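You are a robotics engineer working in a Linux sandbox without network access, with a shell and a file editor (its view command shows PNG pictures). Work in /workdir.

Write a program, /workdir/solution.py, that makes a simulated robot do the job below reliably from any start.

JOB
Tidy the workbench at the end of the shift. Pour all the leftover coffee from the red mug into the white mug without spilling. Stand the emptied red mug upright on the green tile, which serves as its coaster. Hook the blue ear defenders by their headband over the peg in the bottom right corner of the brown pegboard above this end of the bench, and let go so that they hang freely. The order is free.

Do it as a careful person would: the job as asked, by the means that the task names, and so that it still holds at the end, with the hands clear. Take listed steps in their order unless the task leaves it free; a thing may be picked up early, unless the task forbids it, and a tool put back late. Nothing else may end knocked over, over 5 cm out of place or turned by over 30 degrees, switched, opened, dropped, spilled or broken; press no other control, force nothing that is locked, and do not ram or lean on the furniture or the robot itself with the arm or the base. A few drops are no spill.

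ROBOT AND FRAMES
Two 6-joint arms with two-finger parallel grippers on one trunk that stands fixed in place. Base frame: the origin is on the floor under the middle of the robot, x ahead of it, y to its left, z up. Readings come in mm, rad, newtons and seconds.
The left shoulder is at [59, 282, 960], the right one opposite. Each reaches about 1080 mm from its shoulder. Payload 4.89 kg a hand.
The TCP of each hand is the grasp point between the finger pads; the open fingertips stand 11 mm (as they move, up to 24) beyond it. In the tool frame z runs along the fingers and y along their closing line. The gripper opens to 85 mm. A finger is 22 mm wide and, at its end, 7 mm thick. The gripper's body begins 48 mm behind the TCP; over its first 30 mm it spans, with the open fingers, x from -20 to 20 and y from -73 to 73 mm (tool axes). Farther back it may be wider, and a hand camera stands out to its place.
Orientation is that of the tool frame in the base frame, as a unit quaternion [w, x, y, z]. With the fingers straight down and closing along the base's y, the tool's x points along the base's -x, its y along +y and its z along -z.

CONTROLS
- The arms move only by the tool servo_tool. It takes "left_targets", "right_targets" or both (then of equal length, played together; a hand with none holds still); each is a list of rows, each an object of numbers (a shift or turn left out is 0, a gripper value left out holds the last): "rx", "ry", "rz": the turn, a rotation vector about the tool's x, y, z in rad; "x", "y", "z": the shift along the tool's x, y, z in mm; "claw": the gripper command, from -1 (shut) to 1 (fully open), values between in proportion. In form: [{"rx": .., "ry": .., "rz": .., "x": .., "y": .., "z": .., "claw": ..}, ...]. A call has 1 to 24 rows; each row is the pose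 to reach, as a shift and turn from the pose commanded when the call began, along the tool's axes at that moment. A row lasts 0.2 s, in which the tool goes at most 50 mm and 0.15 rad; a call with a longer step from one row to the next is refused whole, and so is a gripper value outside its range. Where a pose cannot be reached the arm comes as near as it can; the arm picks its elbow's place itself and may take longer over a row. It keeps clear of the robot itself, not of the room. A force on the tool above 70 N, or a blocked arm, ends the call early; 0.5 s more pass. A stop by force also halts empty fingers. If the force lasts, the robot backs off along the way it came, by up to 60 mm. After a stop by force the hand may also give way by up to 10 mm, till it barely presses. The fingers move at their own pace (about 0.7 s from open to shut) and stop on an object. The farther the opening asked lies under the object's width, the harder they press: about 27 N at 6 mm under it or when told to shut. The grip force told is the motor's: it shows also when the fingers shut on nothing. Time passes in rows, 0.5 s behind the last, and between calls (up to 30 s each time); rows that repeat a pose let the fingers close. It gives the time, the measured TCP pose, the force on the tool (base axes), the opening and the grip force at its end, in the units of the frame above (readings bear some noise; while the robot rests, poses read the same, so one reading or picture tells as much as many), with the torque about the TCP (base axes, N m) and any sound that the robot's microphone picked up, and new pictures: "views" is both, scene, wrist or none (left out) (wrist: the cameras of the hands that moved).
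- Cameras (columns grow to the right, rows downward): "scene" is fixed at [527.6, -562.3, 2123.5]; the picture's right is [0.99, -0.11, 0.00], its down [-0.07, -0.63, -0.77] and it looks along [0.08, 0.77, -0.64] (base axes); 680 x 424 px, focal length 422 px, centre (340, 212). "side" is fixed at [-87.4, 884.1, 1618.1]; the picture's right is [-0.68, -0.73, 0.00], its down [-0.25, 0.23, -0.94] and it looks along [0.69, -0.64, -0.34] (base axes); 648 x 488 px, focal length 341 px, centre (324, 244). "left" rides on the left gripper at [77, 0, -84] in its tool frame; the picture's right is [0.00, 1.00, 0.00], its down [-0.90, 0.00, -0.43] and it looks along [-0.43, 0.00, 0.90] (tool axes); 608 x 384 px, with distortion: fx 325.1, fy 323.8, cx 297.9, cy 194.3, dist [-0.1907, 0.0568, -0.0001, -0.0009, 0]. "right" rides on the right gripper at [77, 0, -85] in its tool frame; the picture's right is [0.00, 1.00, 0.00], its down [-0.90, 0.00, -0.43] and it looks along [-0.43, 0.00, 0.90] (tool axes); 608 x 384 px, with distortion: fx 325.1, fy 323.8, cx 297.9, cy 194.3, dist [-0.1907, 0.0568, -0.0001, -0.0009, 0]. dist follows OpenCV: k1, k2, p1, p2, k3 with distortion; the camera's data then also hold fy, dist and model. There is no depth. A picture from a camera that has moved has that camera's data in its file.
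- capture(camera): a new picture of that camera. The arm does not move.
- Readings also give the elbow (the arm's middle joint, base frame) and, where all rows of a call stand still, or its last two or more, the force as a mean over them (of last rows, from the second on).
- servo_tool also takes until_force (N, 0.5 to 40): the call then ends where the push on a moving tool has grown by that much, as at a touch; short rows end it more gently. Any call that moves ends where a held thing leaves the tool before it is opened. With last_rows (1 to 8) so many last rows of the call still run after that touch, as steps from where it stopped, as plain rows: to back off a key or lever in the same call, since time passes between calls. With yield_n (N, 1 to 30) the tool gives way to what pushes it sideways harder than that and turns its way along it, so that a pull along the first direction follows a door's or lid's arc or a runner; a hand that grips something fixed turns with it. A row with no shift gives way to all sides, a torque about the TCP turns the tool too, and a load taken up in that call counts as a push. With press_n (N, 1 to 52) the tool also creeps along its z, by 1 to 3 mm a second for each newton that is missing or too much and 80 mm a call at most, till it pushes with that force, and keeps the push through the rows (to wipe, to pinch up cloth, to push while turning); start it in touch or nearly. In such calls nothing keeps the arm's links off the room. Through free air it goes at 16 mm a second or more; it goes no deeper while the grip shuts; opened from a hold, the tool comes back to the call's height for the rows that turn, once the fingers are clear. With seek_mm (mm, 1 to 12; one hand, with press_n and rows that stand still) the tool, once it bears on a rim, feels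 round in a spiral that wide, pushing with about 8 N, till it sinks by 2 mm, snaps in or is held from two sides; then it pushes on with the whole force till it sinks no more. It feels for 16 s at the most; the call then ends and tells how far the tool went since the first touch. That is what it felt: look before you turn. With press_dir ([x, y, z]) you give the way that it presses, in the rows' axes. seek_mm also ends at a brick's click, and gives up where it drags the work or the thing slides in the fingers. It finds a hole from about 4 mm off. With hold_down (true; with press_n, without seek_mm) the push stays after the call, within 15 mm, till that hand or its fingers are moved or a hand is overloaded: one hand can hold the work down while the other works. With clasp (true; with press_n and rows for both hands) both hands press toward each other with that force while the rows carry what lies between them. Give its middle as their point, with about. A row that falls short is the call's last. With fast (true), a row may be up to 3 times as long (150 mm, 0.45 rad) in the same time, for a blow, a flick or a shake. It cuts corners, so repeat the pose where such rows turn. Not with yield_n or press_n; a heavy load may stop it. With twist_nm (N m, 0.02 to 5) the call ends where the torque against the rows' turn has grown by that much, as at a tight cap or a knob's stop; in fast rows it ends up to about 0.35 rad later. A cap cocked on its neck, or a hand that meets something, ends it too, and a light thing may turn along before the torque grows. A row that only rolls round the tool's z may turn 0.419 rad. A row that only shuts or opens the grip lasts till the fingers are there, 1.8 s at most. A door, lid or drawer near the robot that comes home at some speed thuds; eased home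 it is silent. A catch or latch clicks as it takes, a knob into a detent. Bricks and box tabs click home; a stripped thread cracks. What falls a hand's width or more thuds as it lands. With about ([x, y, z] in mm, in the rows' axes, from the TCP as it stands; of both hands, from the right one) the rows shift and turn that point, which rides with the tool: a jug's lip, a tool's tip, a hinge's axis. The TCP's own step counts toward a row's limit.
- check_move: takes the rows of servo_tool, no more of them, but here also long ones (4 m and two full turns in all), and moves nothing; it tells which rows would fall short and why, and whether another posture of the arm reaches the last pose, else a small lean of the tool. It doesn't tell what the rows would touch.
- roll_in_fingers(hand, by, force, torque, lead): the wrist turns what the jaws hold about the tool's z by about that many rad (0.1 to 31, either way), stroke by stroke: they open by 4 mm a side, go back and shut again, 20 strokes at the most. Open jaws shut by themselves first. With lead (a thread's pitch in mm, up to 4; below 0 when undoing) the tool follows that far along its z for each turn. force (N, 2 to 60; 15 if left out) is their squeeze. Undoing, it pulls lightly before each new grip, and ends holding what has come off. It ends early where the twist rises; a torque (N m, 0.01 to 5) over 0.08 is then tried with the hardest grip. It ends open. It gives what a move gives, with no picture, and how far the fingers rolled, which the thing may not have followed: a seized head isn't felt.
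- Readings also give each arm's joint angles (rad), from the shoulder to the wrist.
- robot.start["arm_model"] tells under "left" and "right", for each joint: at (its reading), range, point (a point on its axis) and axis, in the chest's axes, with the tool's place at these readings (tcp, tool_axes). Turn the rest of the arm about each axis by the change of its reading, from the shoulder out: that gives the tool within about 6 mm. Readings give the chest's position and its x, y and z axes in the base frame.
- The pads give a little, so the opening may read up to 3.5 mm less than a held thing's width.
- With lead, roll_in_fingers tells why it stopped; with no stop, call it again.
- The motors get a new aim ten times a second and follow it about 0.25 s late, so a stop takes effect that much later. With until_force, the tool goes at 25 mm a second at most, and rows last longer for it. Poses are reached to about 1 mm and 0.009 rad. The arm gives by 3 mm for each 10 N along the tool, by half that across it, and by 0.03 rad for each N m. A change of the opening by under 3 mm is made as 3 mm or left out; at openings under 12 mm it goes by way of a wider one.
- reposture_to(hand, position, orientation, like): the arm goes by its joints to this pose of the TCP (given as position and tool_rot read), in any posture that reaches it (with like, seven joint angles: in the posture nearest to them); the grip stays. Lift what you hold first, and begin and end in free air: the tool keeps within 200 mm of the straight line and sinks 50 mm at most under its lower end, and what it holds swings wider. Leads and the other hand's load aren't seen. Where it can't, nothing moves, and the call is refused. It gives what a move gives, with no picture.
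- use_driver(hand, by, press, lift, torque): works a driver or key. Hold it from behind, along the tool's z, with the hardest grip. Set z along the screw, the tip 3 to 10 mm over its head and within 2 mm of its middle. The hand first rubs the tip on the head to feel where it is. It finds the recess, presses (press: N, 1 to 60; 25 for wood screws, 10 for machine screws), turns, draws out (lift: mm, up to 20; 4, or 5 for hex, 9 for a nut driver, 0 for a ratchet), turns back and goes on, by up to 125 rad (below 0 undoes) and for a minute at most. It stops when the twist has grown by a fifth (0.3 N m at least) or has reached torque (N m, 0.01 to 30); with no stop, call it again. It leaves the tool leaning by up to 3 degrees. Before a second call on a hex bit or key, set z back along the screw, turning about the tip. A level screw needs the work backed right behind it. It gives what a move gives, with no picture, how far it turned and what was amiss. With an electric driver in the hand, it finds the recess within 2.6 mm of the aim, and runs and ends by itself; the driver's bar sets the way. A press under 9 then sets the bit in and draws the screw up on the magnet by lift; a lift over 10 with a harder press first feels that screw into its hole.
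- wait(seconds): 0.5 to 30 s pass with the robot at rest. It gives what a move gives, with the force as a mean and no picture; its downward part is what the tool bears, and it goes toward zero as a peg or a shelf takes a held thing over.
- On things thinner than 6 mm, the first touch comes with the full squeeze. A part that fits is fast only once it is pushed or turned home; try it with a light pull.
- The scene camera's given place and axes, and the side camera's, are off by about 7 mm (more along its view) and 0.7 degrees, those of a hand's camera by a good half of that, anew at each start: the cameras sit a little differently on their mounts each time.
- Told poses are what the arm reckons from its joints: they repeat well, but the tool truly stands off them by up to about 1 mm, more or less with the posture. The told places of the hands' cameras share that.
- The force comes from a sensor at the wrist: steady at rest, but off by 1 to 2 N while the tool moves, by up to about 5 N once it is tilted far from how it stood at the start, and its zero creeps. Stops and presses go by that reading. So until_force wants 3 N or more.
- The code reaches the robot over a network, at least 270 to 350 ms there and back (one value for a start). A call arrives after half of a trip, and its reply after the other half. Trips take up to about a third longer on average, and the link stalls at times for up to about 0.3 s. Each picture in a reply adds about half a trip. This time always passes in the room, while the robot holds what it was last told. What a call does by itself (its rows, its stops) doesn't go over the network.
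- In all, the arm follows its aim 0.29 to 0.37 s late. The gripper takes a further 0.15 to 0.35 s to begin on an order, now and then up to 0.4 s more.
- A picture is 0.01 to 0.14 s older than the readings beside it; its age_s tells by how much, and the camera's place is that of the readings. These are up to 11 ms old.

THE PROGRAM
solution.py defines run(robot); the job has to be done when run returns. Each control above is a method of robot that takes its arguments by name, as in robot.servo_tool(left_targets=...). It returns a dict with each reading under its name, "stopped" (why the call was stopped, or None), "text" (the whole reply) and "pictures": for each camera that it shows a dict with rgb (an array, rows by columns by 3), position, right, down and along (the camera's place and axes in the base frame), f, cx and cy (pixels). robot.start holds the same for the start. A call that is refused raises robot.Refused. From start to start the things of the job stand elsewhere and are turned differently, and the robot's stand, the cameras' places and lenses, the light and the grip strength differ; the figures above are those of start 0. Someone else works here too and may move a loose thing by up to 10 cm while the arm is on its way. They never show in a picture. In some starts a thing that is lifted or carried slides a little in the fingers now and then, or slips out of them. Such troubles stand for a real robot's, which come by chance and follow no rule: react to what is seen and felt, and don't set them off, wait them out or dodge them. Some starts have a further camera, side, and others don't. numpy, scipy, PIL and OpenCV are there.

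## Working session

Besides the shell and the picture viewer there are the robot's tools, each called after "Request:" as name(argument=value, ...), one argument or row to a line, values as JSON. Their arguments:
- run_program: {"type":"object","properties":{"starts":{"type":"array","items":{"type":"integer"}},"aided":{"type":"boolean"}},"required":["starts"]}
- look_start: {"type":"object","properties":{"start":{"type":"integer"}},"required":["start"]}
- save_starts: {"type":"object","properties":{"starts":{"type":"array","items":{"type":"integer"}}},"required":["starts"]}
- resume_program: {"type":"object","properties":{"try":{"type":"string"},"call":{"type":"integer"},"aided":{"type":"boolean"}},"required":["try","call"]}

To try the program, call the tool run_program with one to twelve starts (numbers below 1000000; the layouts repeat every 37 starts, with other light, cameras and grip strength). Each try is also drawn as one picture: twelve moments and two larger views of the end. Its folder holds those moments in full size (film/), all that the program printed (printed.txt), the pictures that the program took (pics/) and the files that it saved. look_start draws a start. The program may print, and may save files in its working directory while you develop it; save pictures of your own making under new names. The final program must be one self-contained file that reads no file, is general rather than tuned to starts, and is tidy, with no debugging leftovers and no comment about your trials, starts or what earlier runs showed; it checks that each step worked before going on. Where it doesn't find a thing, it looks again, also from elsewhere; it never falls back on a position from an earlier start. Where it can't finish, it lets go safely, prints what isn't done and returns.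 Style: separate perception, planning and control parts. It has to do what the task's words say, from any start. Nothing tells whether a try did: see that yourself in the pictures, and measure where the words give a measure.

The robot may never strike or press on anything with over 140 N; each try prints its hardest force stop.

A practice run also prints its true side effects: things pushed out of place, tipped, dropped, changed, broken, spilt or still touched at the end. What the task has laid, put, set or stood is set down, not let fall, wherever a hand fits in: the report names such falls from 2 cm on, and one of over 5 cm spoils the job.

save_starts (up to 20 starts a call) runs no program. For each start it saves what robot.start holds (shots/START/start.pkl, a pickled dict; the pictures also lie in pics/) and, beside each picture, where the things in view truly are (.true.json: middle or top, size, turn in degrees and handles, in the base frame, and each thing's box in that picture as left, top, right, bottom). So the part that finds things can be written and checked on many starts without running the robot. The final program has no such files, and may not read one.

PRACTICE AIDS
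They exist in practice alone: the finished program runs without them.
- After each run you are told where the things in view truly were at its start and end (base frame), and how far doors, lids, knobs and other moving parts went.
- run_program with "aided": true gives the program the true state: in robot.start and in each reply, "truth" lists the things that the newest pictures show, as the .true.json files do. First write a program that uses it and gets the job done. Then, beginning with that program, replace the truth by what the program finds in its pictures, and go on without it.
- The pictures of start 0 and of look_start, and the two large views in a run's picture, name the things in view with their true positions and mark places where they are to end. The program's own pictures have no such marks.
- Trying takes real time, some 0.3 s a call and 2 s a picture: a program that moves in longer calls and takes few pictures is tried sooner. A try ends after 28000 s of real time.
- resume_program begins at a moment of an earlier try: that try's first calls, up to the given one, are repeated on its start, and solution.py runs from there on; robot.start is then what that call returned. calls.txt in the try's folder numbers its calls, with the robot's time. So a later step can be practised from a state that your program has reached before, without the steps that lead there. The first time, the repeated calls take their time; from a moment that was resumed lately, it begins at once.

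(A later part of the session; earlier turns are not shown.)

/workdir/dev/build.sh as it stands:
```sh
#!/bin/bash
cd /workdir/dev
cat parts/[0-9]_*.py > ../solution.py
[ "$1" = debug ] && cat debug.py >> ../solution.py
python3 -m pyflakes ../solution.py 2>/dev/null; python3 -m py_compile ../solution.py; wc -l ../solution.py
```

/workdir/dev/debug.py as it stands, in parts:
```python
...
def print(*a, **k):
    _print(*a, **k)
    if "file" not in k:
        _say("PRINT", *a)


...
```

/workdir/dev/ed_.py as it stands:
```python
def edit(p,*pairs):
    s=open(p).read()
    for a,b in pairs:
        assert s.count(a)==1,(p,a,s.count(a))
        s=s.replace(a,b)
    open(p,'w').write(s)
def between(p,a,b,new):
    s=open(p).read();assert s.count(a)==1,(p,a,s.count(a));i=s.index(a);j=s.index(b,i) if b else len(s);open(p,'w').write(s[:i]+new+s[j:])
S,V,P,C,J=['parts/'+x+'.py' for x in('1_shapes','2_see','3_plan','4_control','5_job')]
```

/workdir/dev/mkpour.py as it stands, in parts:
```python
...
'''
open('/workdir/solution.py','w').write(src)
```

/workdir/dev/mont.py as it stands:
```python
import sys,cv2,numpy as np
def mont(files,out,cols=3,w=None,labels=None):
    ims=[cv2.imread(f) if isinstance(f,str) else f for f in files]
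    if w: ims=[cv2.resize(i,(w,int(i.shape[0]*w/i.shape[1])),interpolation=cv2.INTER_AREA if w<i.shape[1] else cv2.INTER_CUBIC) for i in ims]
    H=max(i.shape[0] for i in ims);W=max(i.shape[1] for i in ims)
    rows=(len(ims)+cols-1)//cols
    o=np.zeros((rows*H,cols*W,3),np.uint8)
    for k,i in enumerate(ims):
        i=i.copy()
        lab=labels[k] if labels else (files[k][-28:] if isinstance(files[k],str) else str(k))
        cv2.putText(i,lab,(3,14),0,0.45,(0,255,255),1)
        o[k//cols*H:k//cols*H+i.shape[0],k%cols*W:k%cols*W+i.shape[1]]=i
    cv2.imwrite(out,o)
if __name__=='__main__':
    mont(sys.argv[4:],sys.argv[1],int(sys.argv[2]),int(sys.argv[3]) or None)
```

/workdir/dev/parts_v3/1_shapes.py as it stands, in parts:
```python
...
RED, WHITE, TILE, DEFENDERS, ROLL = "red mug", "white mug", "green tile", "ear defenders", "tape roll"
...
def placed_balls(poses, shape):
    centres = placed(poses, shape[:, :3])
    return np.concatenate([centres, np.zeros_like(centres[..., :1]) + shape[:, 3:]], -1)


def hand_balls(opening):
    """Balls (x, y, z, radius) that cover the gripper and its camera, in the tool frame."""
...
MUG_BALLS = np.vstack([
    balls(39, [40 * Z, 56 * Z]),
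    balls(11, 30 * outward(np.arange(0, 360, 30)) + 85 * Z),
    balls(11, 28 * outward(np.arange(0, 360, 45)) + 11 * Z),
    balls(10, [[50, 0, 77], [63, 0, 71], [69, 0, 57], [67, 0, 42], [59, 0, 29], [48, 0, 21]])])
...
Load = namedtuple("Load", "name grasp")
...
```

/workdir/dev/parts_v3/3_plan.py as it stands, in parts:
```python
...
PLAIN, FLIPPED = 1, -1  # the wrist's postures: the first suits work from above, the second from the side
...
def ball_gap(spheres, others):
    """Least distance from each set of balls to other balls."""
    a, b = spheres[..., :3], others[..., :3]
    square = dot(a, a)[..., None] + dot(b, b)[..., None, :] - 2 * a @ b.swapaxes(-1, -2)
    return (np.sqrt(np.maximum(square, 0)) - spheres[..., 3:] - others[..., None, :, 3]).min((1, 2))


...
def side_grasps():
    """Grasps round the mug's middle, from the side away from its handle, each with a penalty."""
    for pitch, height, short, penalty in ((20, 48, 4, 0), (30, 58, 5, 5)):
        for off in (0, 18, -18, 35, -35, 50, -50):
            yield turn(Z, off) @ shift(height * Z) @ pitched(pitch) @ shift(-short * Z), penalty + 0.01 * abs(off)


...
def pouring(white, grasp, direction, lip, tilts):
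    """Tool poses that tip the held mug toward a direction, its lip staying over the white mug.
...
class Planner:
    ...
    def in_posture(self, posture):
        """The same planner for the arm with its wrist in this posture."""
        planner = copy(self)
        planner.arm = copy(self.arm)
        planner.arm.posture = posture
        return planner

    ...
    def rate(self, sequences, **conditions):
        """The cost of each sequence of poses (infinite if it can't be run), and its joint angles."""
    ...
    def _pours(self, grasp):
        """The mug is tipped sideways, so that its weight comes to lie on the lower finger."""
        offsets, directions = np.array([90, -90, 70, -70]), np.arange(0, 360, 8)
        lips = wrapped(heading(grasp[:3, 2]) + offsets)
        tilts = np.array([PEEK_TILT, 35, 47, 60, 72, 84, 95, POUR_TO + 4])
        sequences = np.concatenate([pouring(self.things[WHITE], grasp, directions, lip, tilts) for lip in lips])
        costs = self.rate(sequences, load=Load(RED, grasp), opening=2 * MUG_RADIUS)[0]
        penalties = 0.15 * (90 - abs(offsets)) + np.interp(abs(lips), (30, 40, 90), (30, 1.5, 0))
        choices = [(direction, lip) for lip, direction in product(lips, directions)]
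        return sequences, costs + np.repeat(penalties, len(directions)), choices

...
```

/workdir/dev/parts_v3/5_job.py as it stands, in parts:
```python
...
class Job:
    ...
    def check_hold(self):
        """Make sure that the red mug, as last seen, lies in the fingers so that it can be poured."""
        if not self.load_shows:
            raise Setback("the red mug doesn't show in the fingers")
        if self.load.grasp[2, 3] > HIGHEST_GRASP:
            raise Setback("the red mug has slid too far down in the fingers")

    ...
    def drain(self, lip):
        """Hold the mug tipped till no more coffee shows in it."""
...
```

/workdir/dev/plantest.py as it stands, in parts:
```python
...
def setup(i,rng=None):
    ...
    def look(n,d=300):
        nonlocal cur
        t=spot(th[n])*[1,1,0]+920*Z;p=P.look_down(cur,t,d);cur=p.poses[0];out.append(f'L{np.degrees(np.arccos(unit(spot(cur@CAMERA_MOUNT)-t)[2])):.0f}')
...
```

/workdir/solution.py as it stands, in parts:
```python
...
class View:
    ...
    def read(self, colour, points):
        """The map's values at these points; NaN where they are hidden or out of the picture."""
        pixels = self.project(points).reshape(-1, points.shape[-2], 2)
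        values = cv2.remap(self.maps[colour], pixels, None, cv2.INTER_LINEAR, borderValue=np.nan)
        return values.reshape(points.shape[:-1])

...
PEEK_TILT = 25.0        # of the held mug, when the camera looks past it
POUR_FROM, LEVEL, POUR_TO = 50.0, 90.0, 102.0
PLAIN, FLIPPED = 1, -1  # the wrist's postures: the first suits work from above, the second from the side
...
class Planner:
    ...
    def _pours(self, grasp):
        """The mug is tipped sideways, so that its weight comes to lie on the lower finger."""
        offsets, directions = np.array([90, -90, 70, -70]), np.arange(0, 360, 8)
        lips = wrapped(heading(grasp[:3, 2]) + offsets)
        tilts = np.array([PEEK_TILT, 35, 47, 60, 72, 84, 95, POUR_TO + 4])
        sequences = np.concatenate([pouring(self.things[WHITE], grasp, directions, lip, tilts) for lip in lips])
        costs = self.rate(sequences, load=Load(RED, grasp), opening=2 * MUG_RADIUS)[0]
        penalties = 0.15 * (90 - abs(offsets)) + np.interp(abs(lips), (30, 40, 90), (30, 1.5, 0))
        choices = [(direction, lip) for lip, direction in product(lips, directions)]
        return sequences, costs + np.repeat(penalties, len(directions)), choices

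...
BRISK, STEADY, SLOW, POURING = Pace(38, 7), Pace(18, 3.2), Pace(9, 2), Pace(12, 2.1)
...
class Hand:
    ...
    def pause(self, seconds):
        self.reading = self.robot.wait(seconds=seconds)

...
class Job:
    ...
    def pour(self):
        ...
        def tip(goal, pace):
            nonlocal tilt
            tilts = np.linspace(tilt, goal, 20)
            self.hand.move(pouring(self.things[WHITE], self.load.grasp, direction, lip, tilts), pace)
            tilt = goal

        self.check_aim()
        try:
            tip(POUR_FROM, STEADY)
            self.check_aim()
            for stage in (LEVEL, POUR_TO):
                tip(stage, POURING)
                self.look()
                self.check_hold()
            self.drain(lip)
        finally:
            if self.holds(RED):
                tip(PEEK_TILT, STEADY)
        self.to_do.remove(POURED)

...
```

View /tmp/m1.png

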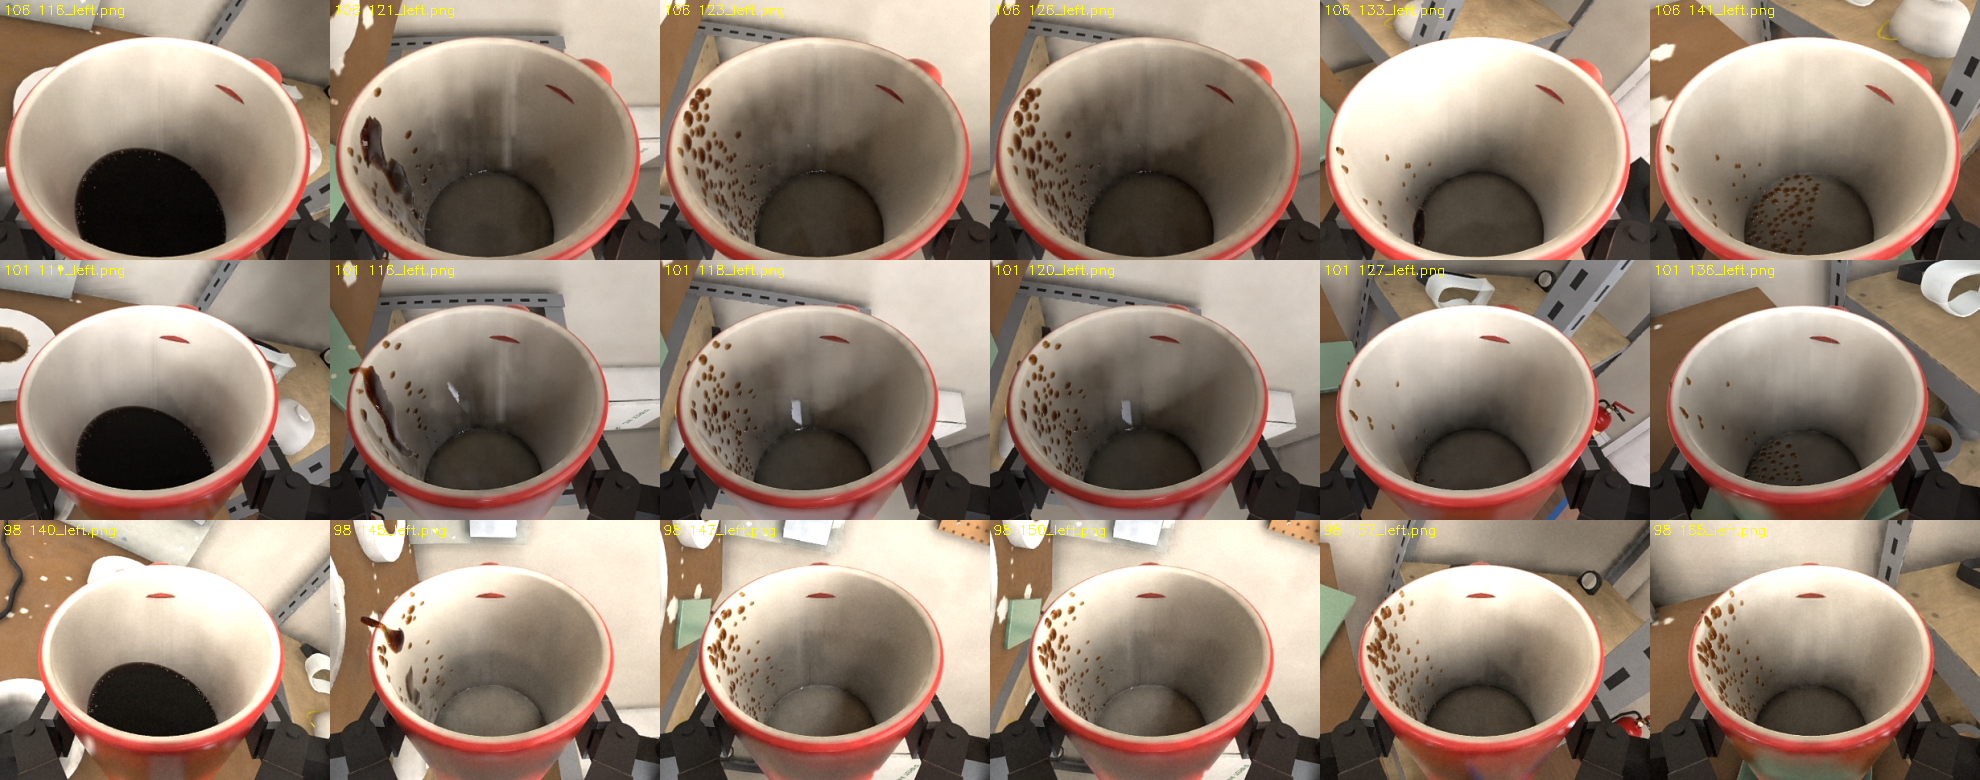

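```bash
cd /workdir/dev; ./build.sh debug; python - <<'EOF'
p='/workdir/solution.py'
s=open(p).read()
s=s.replace("POUR_FROM, LEVEL, POUR_TO = 50.0, 90.0, 102.0","POUR_FROM, LEVEL, POUR_TO = 50.0, 90.0, 138.0")
s=s.replace("84, 95, POUR_TO + 4]","84, 95, 110, 125, POUR_TO + 2]")
s=s.replace("""            for stage in (LEVEL, POUR_TO):
                tip(stage, POURING)
""","""            for stage in (LEVEL, 102, 114, 126, POUR_TO):
                tip(stage, POURING)
                if stage > LEVEL:
                    self.hand.pause(2)
""")
open(p,'w').write(s)
EOF
python -m py_compile ../solution.py
```

```text
1866 ../solution.py
```

Request:
run_program(
  starts=[106,98,101],
)

```text
start 106: the program ran to its end; ended at 989 s after 498 calls; force stops 0; side effects: none; picture: runs/045_start106/film.png
truly, at the start (base frame, mm): mug middle [407.0, 59.0, 907.0], turned -122.0 degrees; mug middle [627.0, 254.0, 907.0], turned -130.0 degrees; subway tile middle [617.0, 75.0, 864.0], turned 5.0 degrees; ear defenders middle [462.0, 302.0, 901.0], turned -1.0 degrees; bottom right south pegboard hook top [995.0, 332.0, 1602.0], turned -90.0 degrees; dust mask middle [737.0, -239.0, 862.0], turned -80.0 degrees
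truly, at the end (base frame, mm): mug middle [435.0, 51.0, 907.0], turned -53.0 degrees; mug middle [627.0, 254.0, 907.0], turned -130.0 degrees; subway tile middle [617.0, 75.0, 864.0], turned 5.0 degrees; ear defenders middle [982.0, 334.0, 1518.0], turned -90.0 degrees; bottom right south pegboard hook top [995.0, 332.0, 1602.0], turned -90.0 degrees; dust mask middle [691.0, -463.0, 1228.0], turned -94.0 degrees
truly, parts that move: edge iron switch slides from 0 (shut) to 12 (open) mm: 0 at the start, 0 to 0 on the way, 0 at the end
Trying again: there is no clear way to pour.
Trying again: there is no clear way to pour.
Trying again: there is no clear way to pour.
Trying again: there is no clear way to pour.
Trying again: there is no clear way to pour.
Trying again: there is no clear way to pour.
Giving up on this step: there is no clear way to pour.
Not done: pouring the coffee; standing the red mug on the tile.

start 98: the program ran to its end; ended at 773 s after 417 calls; force stops 0; side effects: none; picture: runs/045_start98/film.png
truly, at the start (base frame, mm): mug middle [489.0, 170.0, 907.0], turned -143.0 degrees; mug middle [579.0, 337.0, 907.0], turned -18.0 degrees; subway tile middle [845.0, 101.0, 864.0], turned 148.0 degrees; ear defenders middle [426.0, 542.0, 901.0], turned 92.0 degrees; bottom right south pegboard hook top [995.0, 382.0, 1602.0], turned -90.0 degrees; dust mask middle [691.0, -413.0, 1228.0], turned -94.0 degrees; safety goggles middle [884.0, -447.0, 1233.0], turned -84.0 degrees; dust mask middle [737.0, -189.0, 862.0], turned -80.0 degrees
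truly, at the end (base frame, mm): mug middle [522.0, 178.0, 907.0], turned -17.0 degrees; mug middle [579.0, 337.0, 907.0], turned -18.0 degrees; subway tile middle [845.0, 101.0, 864.0], turned 148.0 degrees; ear defenders middle [983.0, 384.0, 1518.0], turned -90.0 degrees; bottom right south pegboard hook top [995.0, 382.0, 1602.0], turned -90.0 degrees; dust mask middle [691.0, -413.0, 1228.0], turned -94.0 degrees
truly, parts that move: edge iron switch slides from 0 (shut) to 12 (open) mm: 0 at the start, 0 to 0 on the way, 0 at the end
Trying again: there is no clear way to pour.
Trying again: there is no clear way to pour.
Trying again: there is no clear way to pour.
Trying again: there is no clear way to pour.
Trying again: there is no clear way to pour.
Trying again: there is no clear way to pour.
Giving up on this step: there is no clear way to pour.
Not done: pouring the coffee; standing the red mug on the tile.

start 101: the program ran to its end; ended at 772 s after 415 calls; force stops 0; side effects: none; picture: runs/045_start101/film.png
truly, at the start (base frame, mm): mug middle [548.0, 84.0, 907.0], turned -68.0 degrees; mug middle [684.0, 228.0, 907.0], turned -12.0 degrees; subway tile middle [763.0, 78.0, 864.0], turned 83.0 degrees; ear defenders middle [535.0, 272.0, 901.0], turned 178.0 degrees; bottom right south pegboard hook top [995.0, 332.0, 1602.0], turned -90.0 degrees; dust mask middle [691.0, -463.0, 1228.0], turned -94.0 degrees; safety goggles middle [884.0, -497.0, 1233.0], turned -84.0 degrees; dust mask middle [737.0, -239.0, 862.0], turned -80.0 degrees
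truly, at the end (base frame, mm): mug middle [558.0, 105.0, 907.0], turned 16.0 degrees; mug middle [684.0, 228.0, 907.0], turned -12.0 degrees; subway tile middle [763.0, 78.0, 864.0], turned 83.0 degrees; ear defenders middle [982.0, 334.0, 1518.0], turned -90.0 degrees; bottom right south pegboard hook top [995.0, 332.0, 1602.0], turned -90.0 degrees; dust mask middle [691.0, -463.0, 1228.0], turned -94.0 degrees
truly, parts that move: edge iron switch slides from 0 (shut) to 12 (open) mm: 0 at the start, 0 to 0 on the way, 0 at the end
Trying again: there is no clear way to pour.
Trying again: there is no clear way to pour.
Trying again: there is no clear way to pour.
Trying again: there is no clear way to pour.
Trying again: there is no clear way to pour.
Trying again: there is no clear way to pour.
Giving up on this step: there is no clear way to pour.
Not done: pouring the coffee; standing the red mug on the tile.
```

```bash
cd /workdir/dev; ./build.sh; cat sol.py; cat plantest.py | head -70
```

```text
1740 ../solution.py
import sys,json,pickle,time,glob,os
PARTS=sorted(glob.glob('/workdir/dev/parts/[0-9]_*.py'))
for f in PARTS: exec(compile(open(f).read(),f,'exec'))
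from mont import mont
np.set_printoptions(precision=1,suppress=True,linewidth=200)
def load(path):
    p=json.load(open(path+'.json'));p={k:(np.array(v) if isinstance(v,list) else v) for k,v in p.items()}
    p['rgb']=cv2.imread(path+'.png')[:,:,::-1].copy();return p
def truth(things):
    o={};mugs=[t for t in things if t['name']=='mug'];peg=room=None
    for n,m in zip((RED,WHITE),mugs):
        c=np.array(m['centre'])-18.5*outward(m['yaw']);o[n]=resting(n,[c[0],c[1],m['foot_top_z'][0]],m['yaw'])
    for t in things:
        if t['name']=='subway tile':o[TILE]=resting(TILE,[*t['centre'][:2],860],t['yaw'])
        if t['name']=='ear defenders':
            c=np.array(t['centre'])-46*outward(t['yaw']+90);o[DEFENDERS]=resting(DEFENDERS,[c[0],c[1],860],t['yaw'])
        if 'hook' in t['name']:
            peg=shift(t['top'])@turn(Z,t['yaw']+90)@shift([32,0,0]);room=peg@shift([0,-80,-1602])
    return o,peg,room
def start_truth(i): return truth(json.load(open(f'/workdir/shots/{i%37}/pics/000_scene.true.json'))['things'])
def tool_of(p): return frame(p['right'],p['along'],p['position'])@inv(CAMERA_MOUNT)
def mkview(p,fix=np.eye(4),opening=85,hide=True):
    v=View(p,fix,np.ones(3))
    if hide:v.hide(tool_of(p),finger_solids(opening))
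    return v
def draw(view,items,s=1,colour=None):
    im=view.picture['rgb'][:,:,::-1].copy()
    if colour: im=cv2.cvtColor((np.nan_to_num(view.maps[colour],nan=.5)*255).astype(np.uint8),cv2.COLOR_GRAY2BGR)
    else: im[np.isnan(view.maps['white'])]//=2;im[np.isnan(view.maps['white']),0]+=60
    im=cv2.resize(im,None,fx=s,fy=s,interpolation=cv2.INTER_CUBIC)
    for looks,pose in [(e,pose) for E,pose in items for e in E]:
        if pose is None:continue
        P,N=view.outline(looks,pose);a=view.project(P);b=view.project(P+2*N)
        for u,v in zip(a,b):
            cv2.line(im,tuple(((u+.5)*s).astype(int)),tuple(((v+.5)*s).astype(int)),(0,255,255),1);cv2.circle(im,tuple(((u+.5)*s).astype(int)),1,(0,255,0),-1)
    return im
def err(a,b,mod=360):
    if a is None:return 'none'
    d=spot(a)-spot(b);y=(heading(a[:3,0])-heading(b[:3,0])+mod/2)%mod-mod/2
    return f'({d[0]:.1f},{d[1]:.1f},{y:.1f})'

_f=np.load('/workdir/dev/fix0.npy');FIX0=shift(_f[:3])@spin(_f[3:])
def unpack(x):
    if isinstance(x,dict) and x.get('view'):
        v=View(x['picture'],inv(camera_pose(x['picture']))@x['pose'],x.get('gains',GAINS[0]));h=np.unpackbits(x['hidden']).reshape(x['picture']['rgb'].shape[:2])>0
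        for m in v.maps.values():m[h]=np.nan
        return v
    if isinstance(x,tuple) and x and isinstance(x[0],str) and x[0]=='load':return Load(x[1],x[2])
    if isinstance(x,list):return [unpack(y) for y in x]
    return x
def log(run,f=None):
    d=glob.glob(f'/workdir/runs/{run:03d}_*')[0] if isinstance(run,int) else run
    L=pickle.load(open(d+'/log.pkl','rb'));P=[e for e in L if e['f']=='find_peg']
    g=grey_balance(P[-1]['args'][0][-1]['picture']) if P else np.ones(3)
    for e in L:e['gains']=None if e['f'] in('find_board','find_peg') else g
    return [e for e in L if f is None or e['f']==f]
GAINS=[None]
def args(e):
    GAINS[0]=e['gains'];return [unpack(x) for x in e['args']]
def terr(name,T,th):
    key={RED:"mug",WHITE:"mug",TILE:"subway tile",DEFENDERS:"ear defenders"}.get(name);tt=[t for t in th or [] if t['name']==key]
    if T is None or not tt:return ''
    c=placed(T,{RED:[18.5,0,47.5],WHITE:[18.5,0,47.5],TILE:[0,0,4],DEFENDERS:[0,46.6,7.7]}[name])[0];t=min(tt,key=lambda t:norm(t['centre']-c))
    o=f"ERR {c-t['centre']} yaw {wrapped((heading(T[:3,0])-t['yaw'])*(1+(name==TILE)))/(1+(name==TILE)):.0f} dtilt {np.degrees(np.arccos(min(1,T[2,2])))-t['tilt']:.0f}"
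    if name==DEFENDERS:o+=f" h@{placed(inv(T),t['handles'][0])[0]}"
    return o
from sol import *
ROLLS=pickle.load(open('rollpos.pkl','rb'))
def setup(i,rng=None):
    s=pickle.load(open(f'/workdir/shots/{i}/start.pkl','rb'));th,peg,room=start_truth(i);th[ROLL]=shift(ROLLS[i]);moved=''
    if rng is not None:
        for _ in range(200):
            n=[RED,WHITE,TILE][rng.integers(3)];T=shift(rng.uniform(40,100)*outward(rng.uniform(0,360)))@th[n]@turn(Z,rng.uniform(-30,30))
            l=spot(inv(room)@T)
            if -650<l[0]<-90 and l[1]>-215 and all(norm(spot(T)[:2]-spot(P)[:2])>130 for k,P in th.items() if k!=n):th[n]=T;moved=f'{n} {l[:2]}';break
    side=os.environ.get('SIDE') or ('left' if room[1,3]>0 else 'right');P=Planner(Arm(side,s),th,lambda poses:True);P.room=room
    O=Arm('right' if side=='left' else 'left',s);P.other_arm=O.body(shift([330,O.sign*400,1330])@frame(-X,-Z))
    return P,th,peg,room,moved
def test(i,rng=None,verbose=True):
    P,th,peg,room,moved=setup(i,rng);del th[DEFENDERS];out=[];t0=time.time()
    cur=shift([450,P.arm.sign*330,1330])@frame(-X,-Z);ry=heading(room[:3,0])
    def rows(p,v=18,w=3.2):
        d,a=apart(p.route[:-1],p.route[1:]);return int(np.maximum(d/v,a/w).sum())
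    def info(p,**k):
        j,sl,g=P.check(p.poses,**k);return f'[s{sl.min():.2f} g{g.min():.0f} r{rows(p)}]'
    def look(n,d=300):
        nonlocal cur
        t=spot(th[n])*[1,1,0]+920*Z;p=P.look_down(cur,t,d);cur=p.poses[0];out.append(f'L{np.degrees(np.arccos(unit(spot(cur@CAMERA_MOUNT)-t)[2])):.0f}')
    try:
        look(WHITE);look(RED);a=P.mug_turn();out.append(f'turn {a}')
        if a: p=P.pick_to_turn(cur,a);th[RED]=th[RED]@turn(Z,a);cur=mug_approach(th[RED],p.choice)[0]
        P.approach_flip(cur);P=P.in_posture(FLIPPED);cur=P.arm.threshold()[1]
        look(RED)
        p=P.pick_to_pour(cur);G=p.choice;L=Load(RED,G)
        out.append(f'mug p{-np.degrees(np.arcsin(G[2,2])):.0f} o{heading(G[:3,2]):.0f} h{heading(p.poses[-1][:3,2])-ry:.0f}'+info(p,touch=[RED]))
        cur=shift(LIFT*Z)@p.poses[-1]
        p=P.peek(cur,spot(th[WHITE])+70*Z,L,P.pour(cur,L).poses[0]);cur=p.poses[0];out.append(f'pk{rows(p)}')
        p=P.pour(cur,L);l=wrapped(p.choice[1]-heading(G[:3,2]));out.append(f'pour h{wrapped(p.choice[0]-l-ry):.0f} l{l:.0f}'+info(p,load=L,opening=78));cur=p.poses[0]
        try:P.stand(cur,coaster(th[TILE]),L)
        except NoWay:
            p=P.put_back(cur,L);th[RED]=p.choice;cur=mug_approach(th[RED],G)[0];P.approach_flip(cur);P=P.in_posture(PLAIN);cur=P.arm.threshold()[1];look(RED)
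            p=P.pick_to_stand(cur);G=p.choice;L=Load(RED,G);cur=shift(LIFT*Z)@p.poses[-1];out.append('REGRASP')
        p=P.peek(cur,spot(th[TILE]),L,P.stand(cur,coaster(th[TILE]),L).poses[0]);cur=p.poses[0];out.append(f'pk{rows(p)}')
        p=P.stand(cur,coaster(th[TILE]),L);out.append(f'stand h{heading(p.poses[-1][:3,2])-ry:.0f}'+info(p,load=L,touch=[RED]))
        th[RED]=resting(RED,coaster(th[TILE]),p.choice);cur=mug_approach(th[RED],G)[0];look(RED)
        ok=True
    except Setback as e: out.append('FAIL '+str(e));ok=False
    if verbose or not ok:print(i,moved,' '.join(out),f'{time.time()-t0:.0f}s',flush=True)
    return ok
if __name__=='__main__':
    if sys.argv[1]=='rand':
        rng=np.random.default_rng(int(sys.argv[2]));print(sum(test(i,rng,False) for i in range(37)))
    else:
        for i in(range(int(sys.argv[2]),37,2) if sys.argv[1]=='all' else map(int,sys.argv[1:])):test(i)
```

```bash
cd /workdir/dev; cat > /tmp/t.py <<'EOF'
from plantest import *
for i in range(0,37,2):
    P,th,peg,room,_=setup(i);del th[DEFENDERS];P=P.in_posture(FLIPPED)
    G=next(side_grasps())[0];L=Load(RED,G)
    out=[]
    for top in (106,112,118,124,130,140):
        tilts=np.array([25,35,47,60,72,84,95,(95+top)/2,top]);o=[]
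        for off in (90,-90):
            seq=pouring(th[WHITE],G,np.arange(0,360,8),off,tilts)
            c=P.rate(seq,load=L,opening=78)[0];o.append(int(np.isfinite(c).sum()))
        out.append(f'{top}:{o}')
    print(i,' '.join(out))
seq=pouring(th[WHITE],G,np.array([0.]),90,np.arange(90,141,6.))[0]
W=placed_balls(th[WHITE],MUG_BALLS)
print('hand gap',ball_gap(placed_balls(seq,hand_balls(78)),W))
print('mug gap',ball_gap(placed_balls(seq@inv(G),MUG_BALLS),W))
EOF
OMP_NUM_THREADS=1 PYTHONPATH=. python /tmp/t.py
```

```text
Traceback (most recent call last):
  File "/tmp/t.py", line 1, in <module>
    from plantest import *
  File "/workdir/dev/plantest.py", line 1, in <module>
    from sol import *
  File "/workdir/dev/sol.py", line 3, in <module>
    for f in PARTS: exec(compile(open(f).read(),f,'exec'))
                    ~~~~^^^^^^^^^^^^^^^^^^^^^^^^^^^^^^^^^^
  File "/workdir/dev/parts/0_head.py", line 11, in <module>
    import cv2
ModuleNotFoundError: No module named 'cv2'
```

```bash
cd /workdir/dev; OMP_NUM_THREADS=1 PYTHONPATH=.:$PYTHONPATH python /tmp/t.py
```

```text
0 106:[9, 14] 112:[9, 14] 118:[9, 14] 124:[9, 14] 130:[9, 14] 140:[9, 14]
2 106:[6, 10] 112:[6, 10] 118:[6, 10] 124:[6, 10] 130:[6, 10] 140:[6, 10]
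4 106:[8, 13] 112:[8, 13] 118:[8, 13] 124:[8, 13] 130:[8, 13] 140:[6, 13]
6 106:[9, 13] 112:[9, 13] 118:[9, 13] 124:[9, 13] 130:[9, 13] 140:[9, 13]
8 106:[5, 3] 112:[5, 3] 118:[5, 3] 124:[5, 3] 130:[5, 3] 140:[5, 3]
10 106:[8, 13] 112:[8, 13] 118:[8, 13] 124:[8, 13] 130:[8, 13] 140:[8, 13]
12 106:[8, 13] 112:[8, 13] 118:[8, 13] 124:[8, 13] 130:[8, 13] 140:[8, 13]
14 106:[8, 13] 112:[8, 13] 118:[8, 13] 124:[8, 13] 130:[8, 13] 140:[6, 13]
16 106:[9, 14] 112:[9, 14] 118:[9, 14] 124:[9, 14] 130:[9, 14] 140:[9, 12]
18 106:[9, 14] 112:[9, 14] 118:[9, 14] 124:[9, 14] 130:[9, 14] 140:[9, 14]
20 106:[10, 12] 112:[10, 12] 118:[10, 12] 124:[10, 12] 130:[10, 12] 140:[10, 12]
22 106:[9, 13] 112:[9, 13] 118:[9, 13] 124:[9, 13] 130:[9, 13] 140:[9, 12]
24 106:[7, 12] 112:[7, 12] 118:[7, 12] 124:[7, 12] 130:[7, 12] 140:[7, 12]
26 106:[9, 14] 112:[9, 14] 118:[9, 14] 124:[9, 14] 130:[9, 14] 140:[9, 13]
28 106:[8, 13] 112:[8, 13] 118:[8, 13] 124:[8, 13] 130:[8, 13] 140:[8, 11]
30 106:[8, 13] 112:[8, 13] 118:[8, 13] 124:[8, 13] 130:[8, 13] 140:[6, 12]
32 106:[8, 13] 112:[8, 13] 118:[8, 13] 124:[8, 13] 130:[8, 13] 140:[8, 11]
34 106:[9, 13] 112:[9, 13] 118:[9, 13] 124:[9, 13] 130:[9, 13] 140:[9, 11]
36 106:[9, 13] 112:[9, 13] 118:[9, 13] 124:[9, 13] 130:[9, 13] 140:[9, 11]
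hand gap [ 8.9 10.5 14.1 17.7 20.4 22.9 25.3 27.7 25.8]
mug gap [33.1 31.6 32.4 33.  33.5 33.8 34.1 34.2 34.3]
```

```bash
cd /workdir/dev; ./build.sh debug; python - <<'EOF'
p='/workdir/solution.py'
s=open(p).read()
s=s.replace("POUR_FROM, LEVEL, POUR_TO = 50.0, 90.0, 102.0","POUR_FROM, LEVEL, POUR_TO = 50.0, 90.0, 138.0")
s=s.replace("[PEEK_TILT, 35, 47, 60, 72, 84, 95, POUR_TO + 4]","[PEEK_TILT, 42, 58, 72, 86, 102, 120, POUR_TO + 2]")
s=s.replace("""            for stage in (LEVEL, POUR_TO):
                tip(stage, POURING)
""","""            for stage in (LEVEL, 102, 114, 126, POUR_TO):
                tip(stage, POURING)
                if stage > LEVEL:
                    self.hand.pause(2)
""")
open(p,'w').write(s)
EOF
python -m py_compile ../solution.py
```

```text
1866 ../solution.py
```

Request:
run_program(
  starts=[106,98,101],
)

```text
start 106: the program ran to its end; ended at 273 s after 127 calls; force stops 0; side effects: none; picture: runs/046_start106/film.png
truly, at the start (base frame, mm): mug middle [407.0, 59.0, 907.0], turned -122.0 degrees; mug middle [627.0, 254.0, 907.0], turned -130.0 degrees; subway tile middle [617.0, 75.0, 864.0], turned 5.0 degrees; ear defenders middle [462.0, 302.0, 901.0], turned -1.0 degrees; bottom right south pegboard hook top [995.0, 332.0, 1602.0], turned -90.0 degrees; dust mask middle [737.0, -239.0, 862.0], turned -80.0 degrees
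truly, at the end (base frame, mm): mug middle [618.0, 57.0, 915.0], turned -87.0 degrees; mug middle [627.0, 254.0, 907.0], turned -130.0 degrees; subway tile middle [617.0, 75.0, 864.0], turned 5.0 degrees; ear defenders middle [982.0, 334.0, 1518.0], turned -89.0 degrees; bottom right south pegboard hook top [995.0, 332.0, 1602.0], turned -90.0 degrees; edge banding roll middle [800.0, 200.0, 871.0], turned -90.0 degrees; dust mask middle [691.0, -463.0, 1228.0], turned -94.0 degrees
truly, parts that move: edge iron switch slides from 0 (shut) to 12 (open) mm: 0 at the start, 0 to 0 on the way, 0 at the end
All done.

start 98: the program ran to its end; ended at 303 s after 139 calls; force stops 0; side effects: none; picture: runs/046_start98/film.png
truly, at the start (base frame, mm): mug middle [489.0, 170.0, 907.0], turned -143.0 degrees; mug middle [579.0, 337.0, 907.0], turned -18.0 degrees; subway tile middle [845.0, 101.0, 864.0], turned 148.0 degrees; ear defenders middle [426.0, 542.0, 901.0], turned 92.0 degrees; bottom right south pegboard hook top [995.0, 382.0, 1602.0], turned -90.0 degrees; dust mask middle [691.0, -413.0, 1228.0], turned -94.0 degrees; safety goggles middle [884.0, -447.0, 1233.0], turned -84.0 degrees; dust mask middle [737.0, -189.0, 862.0], turned -80.0 degrees
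truly, at the end (base frame, mm): mug middle [862.0, 96.0, 915.0], turned -21.0 degrees; mug middle [579.0, 337.0, 907.0], turned -18.0 degrees; subway tile middle [845.0, 101.0, 864.0], turned 148.0 degrees; ear defenders middle [982.0, 383.0, 1518.0], turned -88.0 degrees; bottom right south pegboard hook top [995.0, 382.0, 1602.0], turned -90.0 degrees; edge banding roll middle [872.0, 300.0, 871.0], turned -90.0 degrees; dust mask middle [691.0, -413.0, 1228.0], turned -94.0 degrees; dust mask middle [737.0, -189.0, 862.0], turned -80.0 degrees
truly, parts that move: edge iron switch slides from 0 (shut) to 12 (open) mm: 0 at the start, 0 to 0 on the way, 0 at the end
All done.

start 101: the program ran to its end; ended at 262 s after 123 calls; force stops 0; side effects: none; picture: runs/046_start101/film.png
truly, at the start (base frame, mm): mug middle [548.0, 84.0, 907.0], turned -68.0 degrees; mug middle [684.0, 228.0, 907.0], turned -12.0 degrees; subway tile middle [763.0, 78.0, 864.0], turned 83.0 degrees; ear defenders middle [535.0, 272.0, 901.0], turned 178.0 degrees; bottom right south pegboard hook top [995.0, 332.0, 1602.0], turned -90.0 degrees; dust mask middle [691.0, -463.0, 1228.0], turned -94.0 degrees; safety goggles middle [884.0, -497.0, 1233.0], turned -84.0 degrees; dust mask middle [737.0, -239.0, 862.0], turned -80.0 degrees
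truly, at the end (base frame, mm): mug middle [775.0, 64.0, 915.0], turned -47.0 degrees; mug middle [684.0, 228.0, 907.0], turned -12.0 degrees; subway tile middle [763.0, 78.0, 864.0], turned 82.0 degrees; ear defenders middle [982.0, 334.0, 1518.0], turned -90.0 degrees; bottom right south pegboard hook top [995.0, 332.0, 1602.0], turned -90.0 degrees; edge banding roll middle [857.0, 250.0, 871.0], turned -90.0 degrees; dust mask middle [691.0, -463.0, 1228.0], turned -94.0 degrees; dust mask middle [737.0, -239.0, 862.0], turned -80.0 degrees
truly, parts that move: edge iron switch slides from 0 (shut) to 12 (open) mm: 0 at the start, 0 to 0 on the way, 0 at the end
All done.
```

```bash
cd /workdir/dev; python - <<'EOF'
import cv2,glob,numpy as np
from mont import mont
ims=[];lab=[]
for s in (106,101,98):
    fs=sorted(glob.glob(f'/workdir/runs/046_start{s}/pics/*.png'))
    for f in [fs[-9],fs[-8],fs[-7],fs[-6],fs[-5],fs[-2]]:
        ims.append(np.clip(cv2.imread(f)[60:384,100:510]*1.5,0,255).astype(np.uint8));lab.append(f'{s} '+f.split('/')[-1])
mont(ims,'/tmp/m1.png',6,w=330,labels=lab)
EOF
for s in 106 101 98; do grep -E "find_held red|coffee|go .* pour" ../runs/046_start$s/trace.txt | cut -c1-120; done
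```

```text
[170s #82] find_held red mug 0.98 d [ 0.5 -0.  -2.5] rot [-0.  -0.5  0. ]  0.1s
[175s #84] find_held red mug 0.98 d [-0.  0.  0.] rot [ 0. -0. -0.]  0.2s
[183s #88] find_held red mug 0.90 d [-0.1  0.   0. ] rot [ 0. -0.  0.]  0.1s
[183s #89] go left pour [ 620.4  214.2 1032.2] (np.int64(72), np.float64(140.03279191493283)) plan 0.6s
[188s #91] find_held red mug 0.92 d [-0.1  0.  -0.4] rot [ 0.  -0.3 -0. ]  0.2s
[193s #93] find_held red mug 0.96 d [ 0.  -0.  -0.1] rot [-0. -0. -0.]  0.2s
[200s #95] find_held red mug 0.87 d [ 0.  -0.1  0.3] rot [ 0.   0.2 -0. ]  0.1s
[206s #98] find_held red mug 0.78 d [-0.1 -0.  -0.1] rot [-0.  -0.1  0. ]  0.2s
[213s #101] find_held red mug 0.67 d [-0.1  0.  -0.1] rot [ 0. -0.  0.]  0.1s
[220s #104] find_held red mug 0.65 d [ 0. -0. -0.] rot [ 0. -0. -0.]  0.2s
[226s #107] find_held red mug 0.64 d [ 0.1 -0.   0.1] rot [-0.   0.1 -0. ]  0.2s
[230s #109] coffee_shows False 0.0s
[248s #115] find_held red mug 1.00 d [0.2 0.  0.2] rot [-0.   0.2 -0. ]  0.2s
[256s #119] find_held red mug 0.97 d [0.  0.  0.1] rot [0. 0. 0.]  0.2s
[263s #122] find_held red mug 0.99 d [-0.  -0.  -0.2] rot [-0.  -0.2 -0. ]  0.2s
[163s #78] find_held red mug 0.99 d [ 0.   0.2 -2.3] rot [ 0.  -0.8  0. ]  0.1s
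[167s #80] find_held red mug 1.00 d [ 0.  -0.  -0.1] rot [-0.  -0.1  0. ]  0.1s
[174s #84] find_held red mug 0.97 d [ 0.1 -0.   0. ] rot [-0.  0.  0.]  0.1s
[174s #85] go left pour [ 645.8  179.2 1033.7] (np.int64(72), np.float64(107.90793002521895)) plan 0.6s
[179s #87] find_held red mug 0.94 d [-0.1  0.   0.2] rot [0.  0.1 0. ]  0.1s
[183s #89] find_held red mug 0.97 d [-0.  -0.  -0.3] rot [ 0.  -0.2  0. ]  0.2s
[190s #91] find_held red mug 0.91 d [-0.1 -0.   0.1] rot [ 0. -0. -0.]  0.1s
[196s #94] find_held red mug 0.84 d [-0.1 -0.  -0.3] rot [-0.  -0.2  0. ]  0.2s
[203s #97] find_held red mug 0.78 d [-0.1  0.  -0.1] rot [-0.  -0.1 -0. ]  0.1s
[210s #100] find_held red mug 0.74 d [-0.  -0.  -0.2] rot [ 0.  -0.1  0. ]  0.2s
[216s #103] find_held red mug 0.73 d [ 0. -0. -0.] rot [0. 0. 0.]  0.1s
[220s #105] coffee_shows False 0.0s
[237s #111] find_held red mug 0.96 d [0.4 0.  0.5] rot [0.  0.4 0. ]  0.1s
[246s #115] find_held red mug 0.98 d [-0.1  0.  -0.2] rot [-0.  -0.2 -0. ]  0.1s
[252s #118] find_held red mug 0.99 d [-0.1 -0.  -0.4] rot [-0.  -0.6 -0. ]  0.1s
[204s #94] find_held red mug 1.00 d [ 0.8 -0.7 -1.5] rot [-0.  -0.1 -0. ]  0.1s
[208s #96] find_held red mug 0.97 d [ 0.  -0.   0.1] rot [ 0.   0.1 -0. ]  0.1s
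[214s #100] find_held red mug 1.00 d [-0.1 -0.  -0.2] rot [-0.  -0.1  0. ]  0.1s
[214s #101] go left pour [ 565.5  285.2 1033.6] (np.int64(96), np.float64(89.925237623334)) plan 0.6s
[220s #103] find_held red mug 0.89 d [ 0. -0.  0.] rot [ 0.  0. -0.]  0.1s
[224s #105] find_held red mug 0.88 d [-0.1 -0.  -0.2] rot [ 0.  -0.1  0. ]  0.1s
[230s #107] find_held red mug 0.87 d [-0.2 -0.  -0.4] rot [-0.  -0.2  0. ]  0.1s
[237s #110] find_held red mug 0.82 d [-0.3  0.  -0.3] rot [ 0.  -0.2  0. ]  0.2s
[243s #113] find_held red mug 0.78 d [-0.1 -0.  -0.2] rot [-0.  -0.1 -0. ]  0.1s
[250s #116] find_held red mug 0.75 d [-0.1  0.  -0.2] rot [ 0.  -0.1  0. ]  0.1s
[257s #119] find_held red mug 0.73 d [-0.   0.1 -0.2] rot [-0.  -0.1 -0. ]  0.1s
[260s #121] coffee_shows False 0.0s
[278s #127] find_held red mug 1.00 d [ 0.8 -0.   1.5] rot [-0.   0.9  0. ]  0.1s
[287s #131] find_held red mug 0.87 d [-0.3 -0.  -0.5] rot [-0.  -0.3 -0. ]  0.1s
[293s #134] find_held red mug 0.95 d [-0.1 -0.  -0.3] rot [ 0.  -0.3 -0. ]  0.1s
```

View /tmp/m1.png

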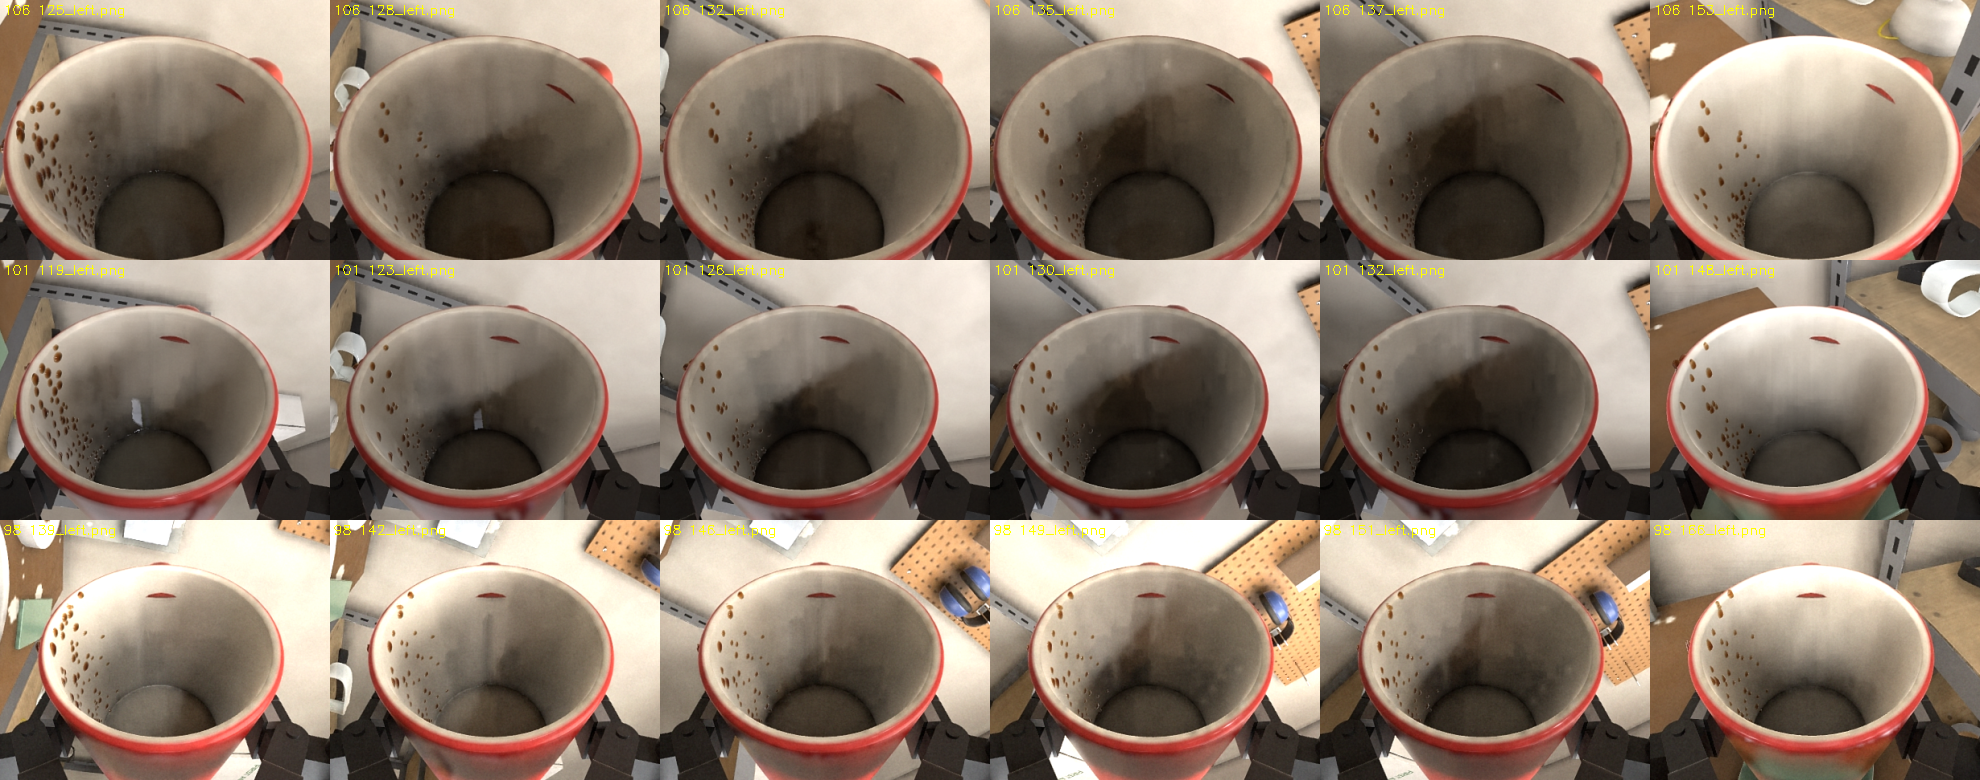

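```bash
cd /workdir/dev; cat > /tmp/e.py <<'EOF'
from ed_ import *
edit(P,("POUR_FROM, LEVEL, POUR_TO = 50.0, 90.0, 102.0","POUR_FROM, LEVEL, POUR_TO = 50.0, 90.0, 116.0"),
       ("tilts = np.array([PEEK_TILT, 35, 47, 60, 72, 84, 95, POUR_TO + 4])","tilts = np.linspace(PEEK_TILT, POUR_TO + 4, 8)"))
edit(J,("""            for stage in (LEVEL, POUR_TO):
                tip(stage, POURING)
                self.look()
                self.check_hold()
            self.drain(lip)
""","""            tip(LEVEL, POURING)
            self.look()
            self.check_hold()
            tip(POUR_TO, POURING)
            self.look()
            self.drain(lip)
"""))
EOF
PYTHONPATH=.:$PYTHONPATH python /tmp/e.py; ./build.sh; export OMP_NUM_THREADS=1; (python plantest.py all 0 > /tmp/p0.txt; python plantest.py rand 11 >> /tmp/p0.txt) & (python plantest.py all 1 > /tmp/p1.txt; python plantest.py rand 12 >> /tmp/p1.txt); wait; cat /tmp/p0.txt /tmp/p1.txt | sed 's/^\([0-9]*\) .*\(pour [^]]*]\).*\(FAIL.*\)\?/\1 \2/' | cut -c1-160 | paste - - - ; grep -c -E "FAIL|REGRASP" /tmp/p0.txt /tmp/p1.txt; grep -E "FAIL" /tmp/p0.txt /tmp/p1.txt | cut -c1-220
```

```text
1741 ../solution.py
0 pour h-26 l90[s0.17 g5 r6]	2 pour h6 l90[s0.21 g6 r6]	4 pour h-10 l90[s0.49 g7 r5]
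6 pour h-14 l-90[s0.65 g6 r6]	8 pour h43 l90[s0.52 g6 r6]	10 pour h-2 l90[s0.55 g6 r6]
12 pour h10 l-90[s0.34 g6 r6]	14 pour h6 l90[s0.59 g7 r6]	16 pour h-2 l90[s0.59 g7 r6]
18 pour h-18 l90[s0.33 g6 r5]	20 pour h-10 l90[s0.68 g6 r5]	22 pour h14 l90[s0.65 g6 r6]
24 pour h6 l90[s0.35 g6 r6]	26 pour h-10 l90[s0.50 g7 r5]	28 pour h-2 l90[s0.51 g6 r6]
30 pour h30 l90[s0.53 g6 r8]	32 pour h-18 l90[s0.34 g6 r5]	34 pour h-18 l90[s0.54 g6 r5]
36 pour h-26 l90[s0.21 g6 r6]	37	1 pour h-10 l90[s0.40 g6 r5]
3 pour h-18 l90[s0.39 g6 r5]	5 pour h15 l-90[s0.44 g7 r6]	7 pour h-10 l90[s0.35 g6 r6]
9 pour h-10 l90[s0.50 g6 r5]	11 pour h10 l-90[s0.55 g6 r6]	13 pour h-2 l90[s0.61 g6 r6]
15 pour h-10 l90[s0.41 g6 r5]	17 pour h-22 l-90[s0.59 g6 r6]	19 pour h27 l90[s0.37 g6 r6]
21 pour h2 l-90[s0.18 g5 r16]	23 pour h-14 l-90[s0.66 g7 r6]	25 pour h14 l90[s0.61 g7 r6]
27 pour h-18 l90[s0.42 g6 r5]	29 pour h51 l90[s0.59 g7 r6]	31 pour h10 l-90[s0.36 g6 r6]
33 pour h10 l-90[s0.45 g6 r6]	35 pour h-10 l90[s0.48 g7 r6]	37
/tmp/p0.txt:0
/tmp/p1.txt:0
```

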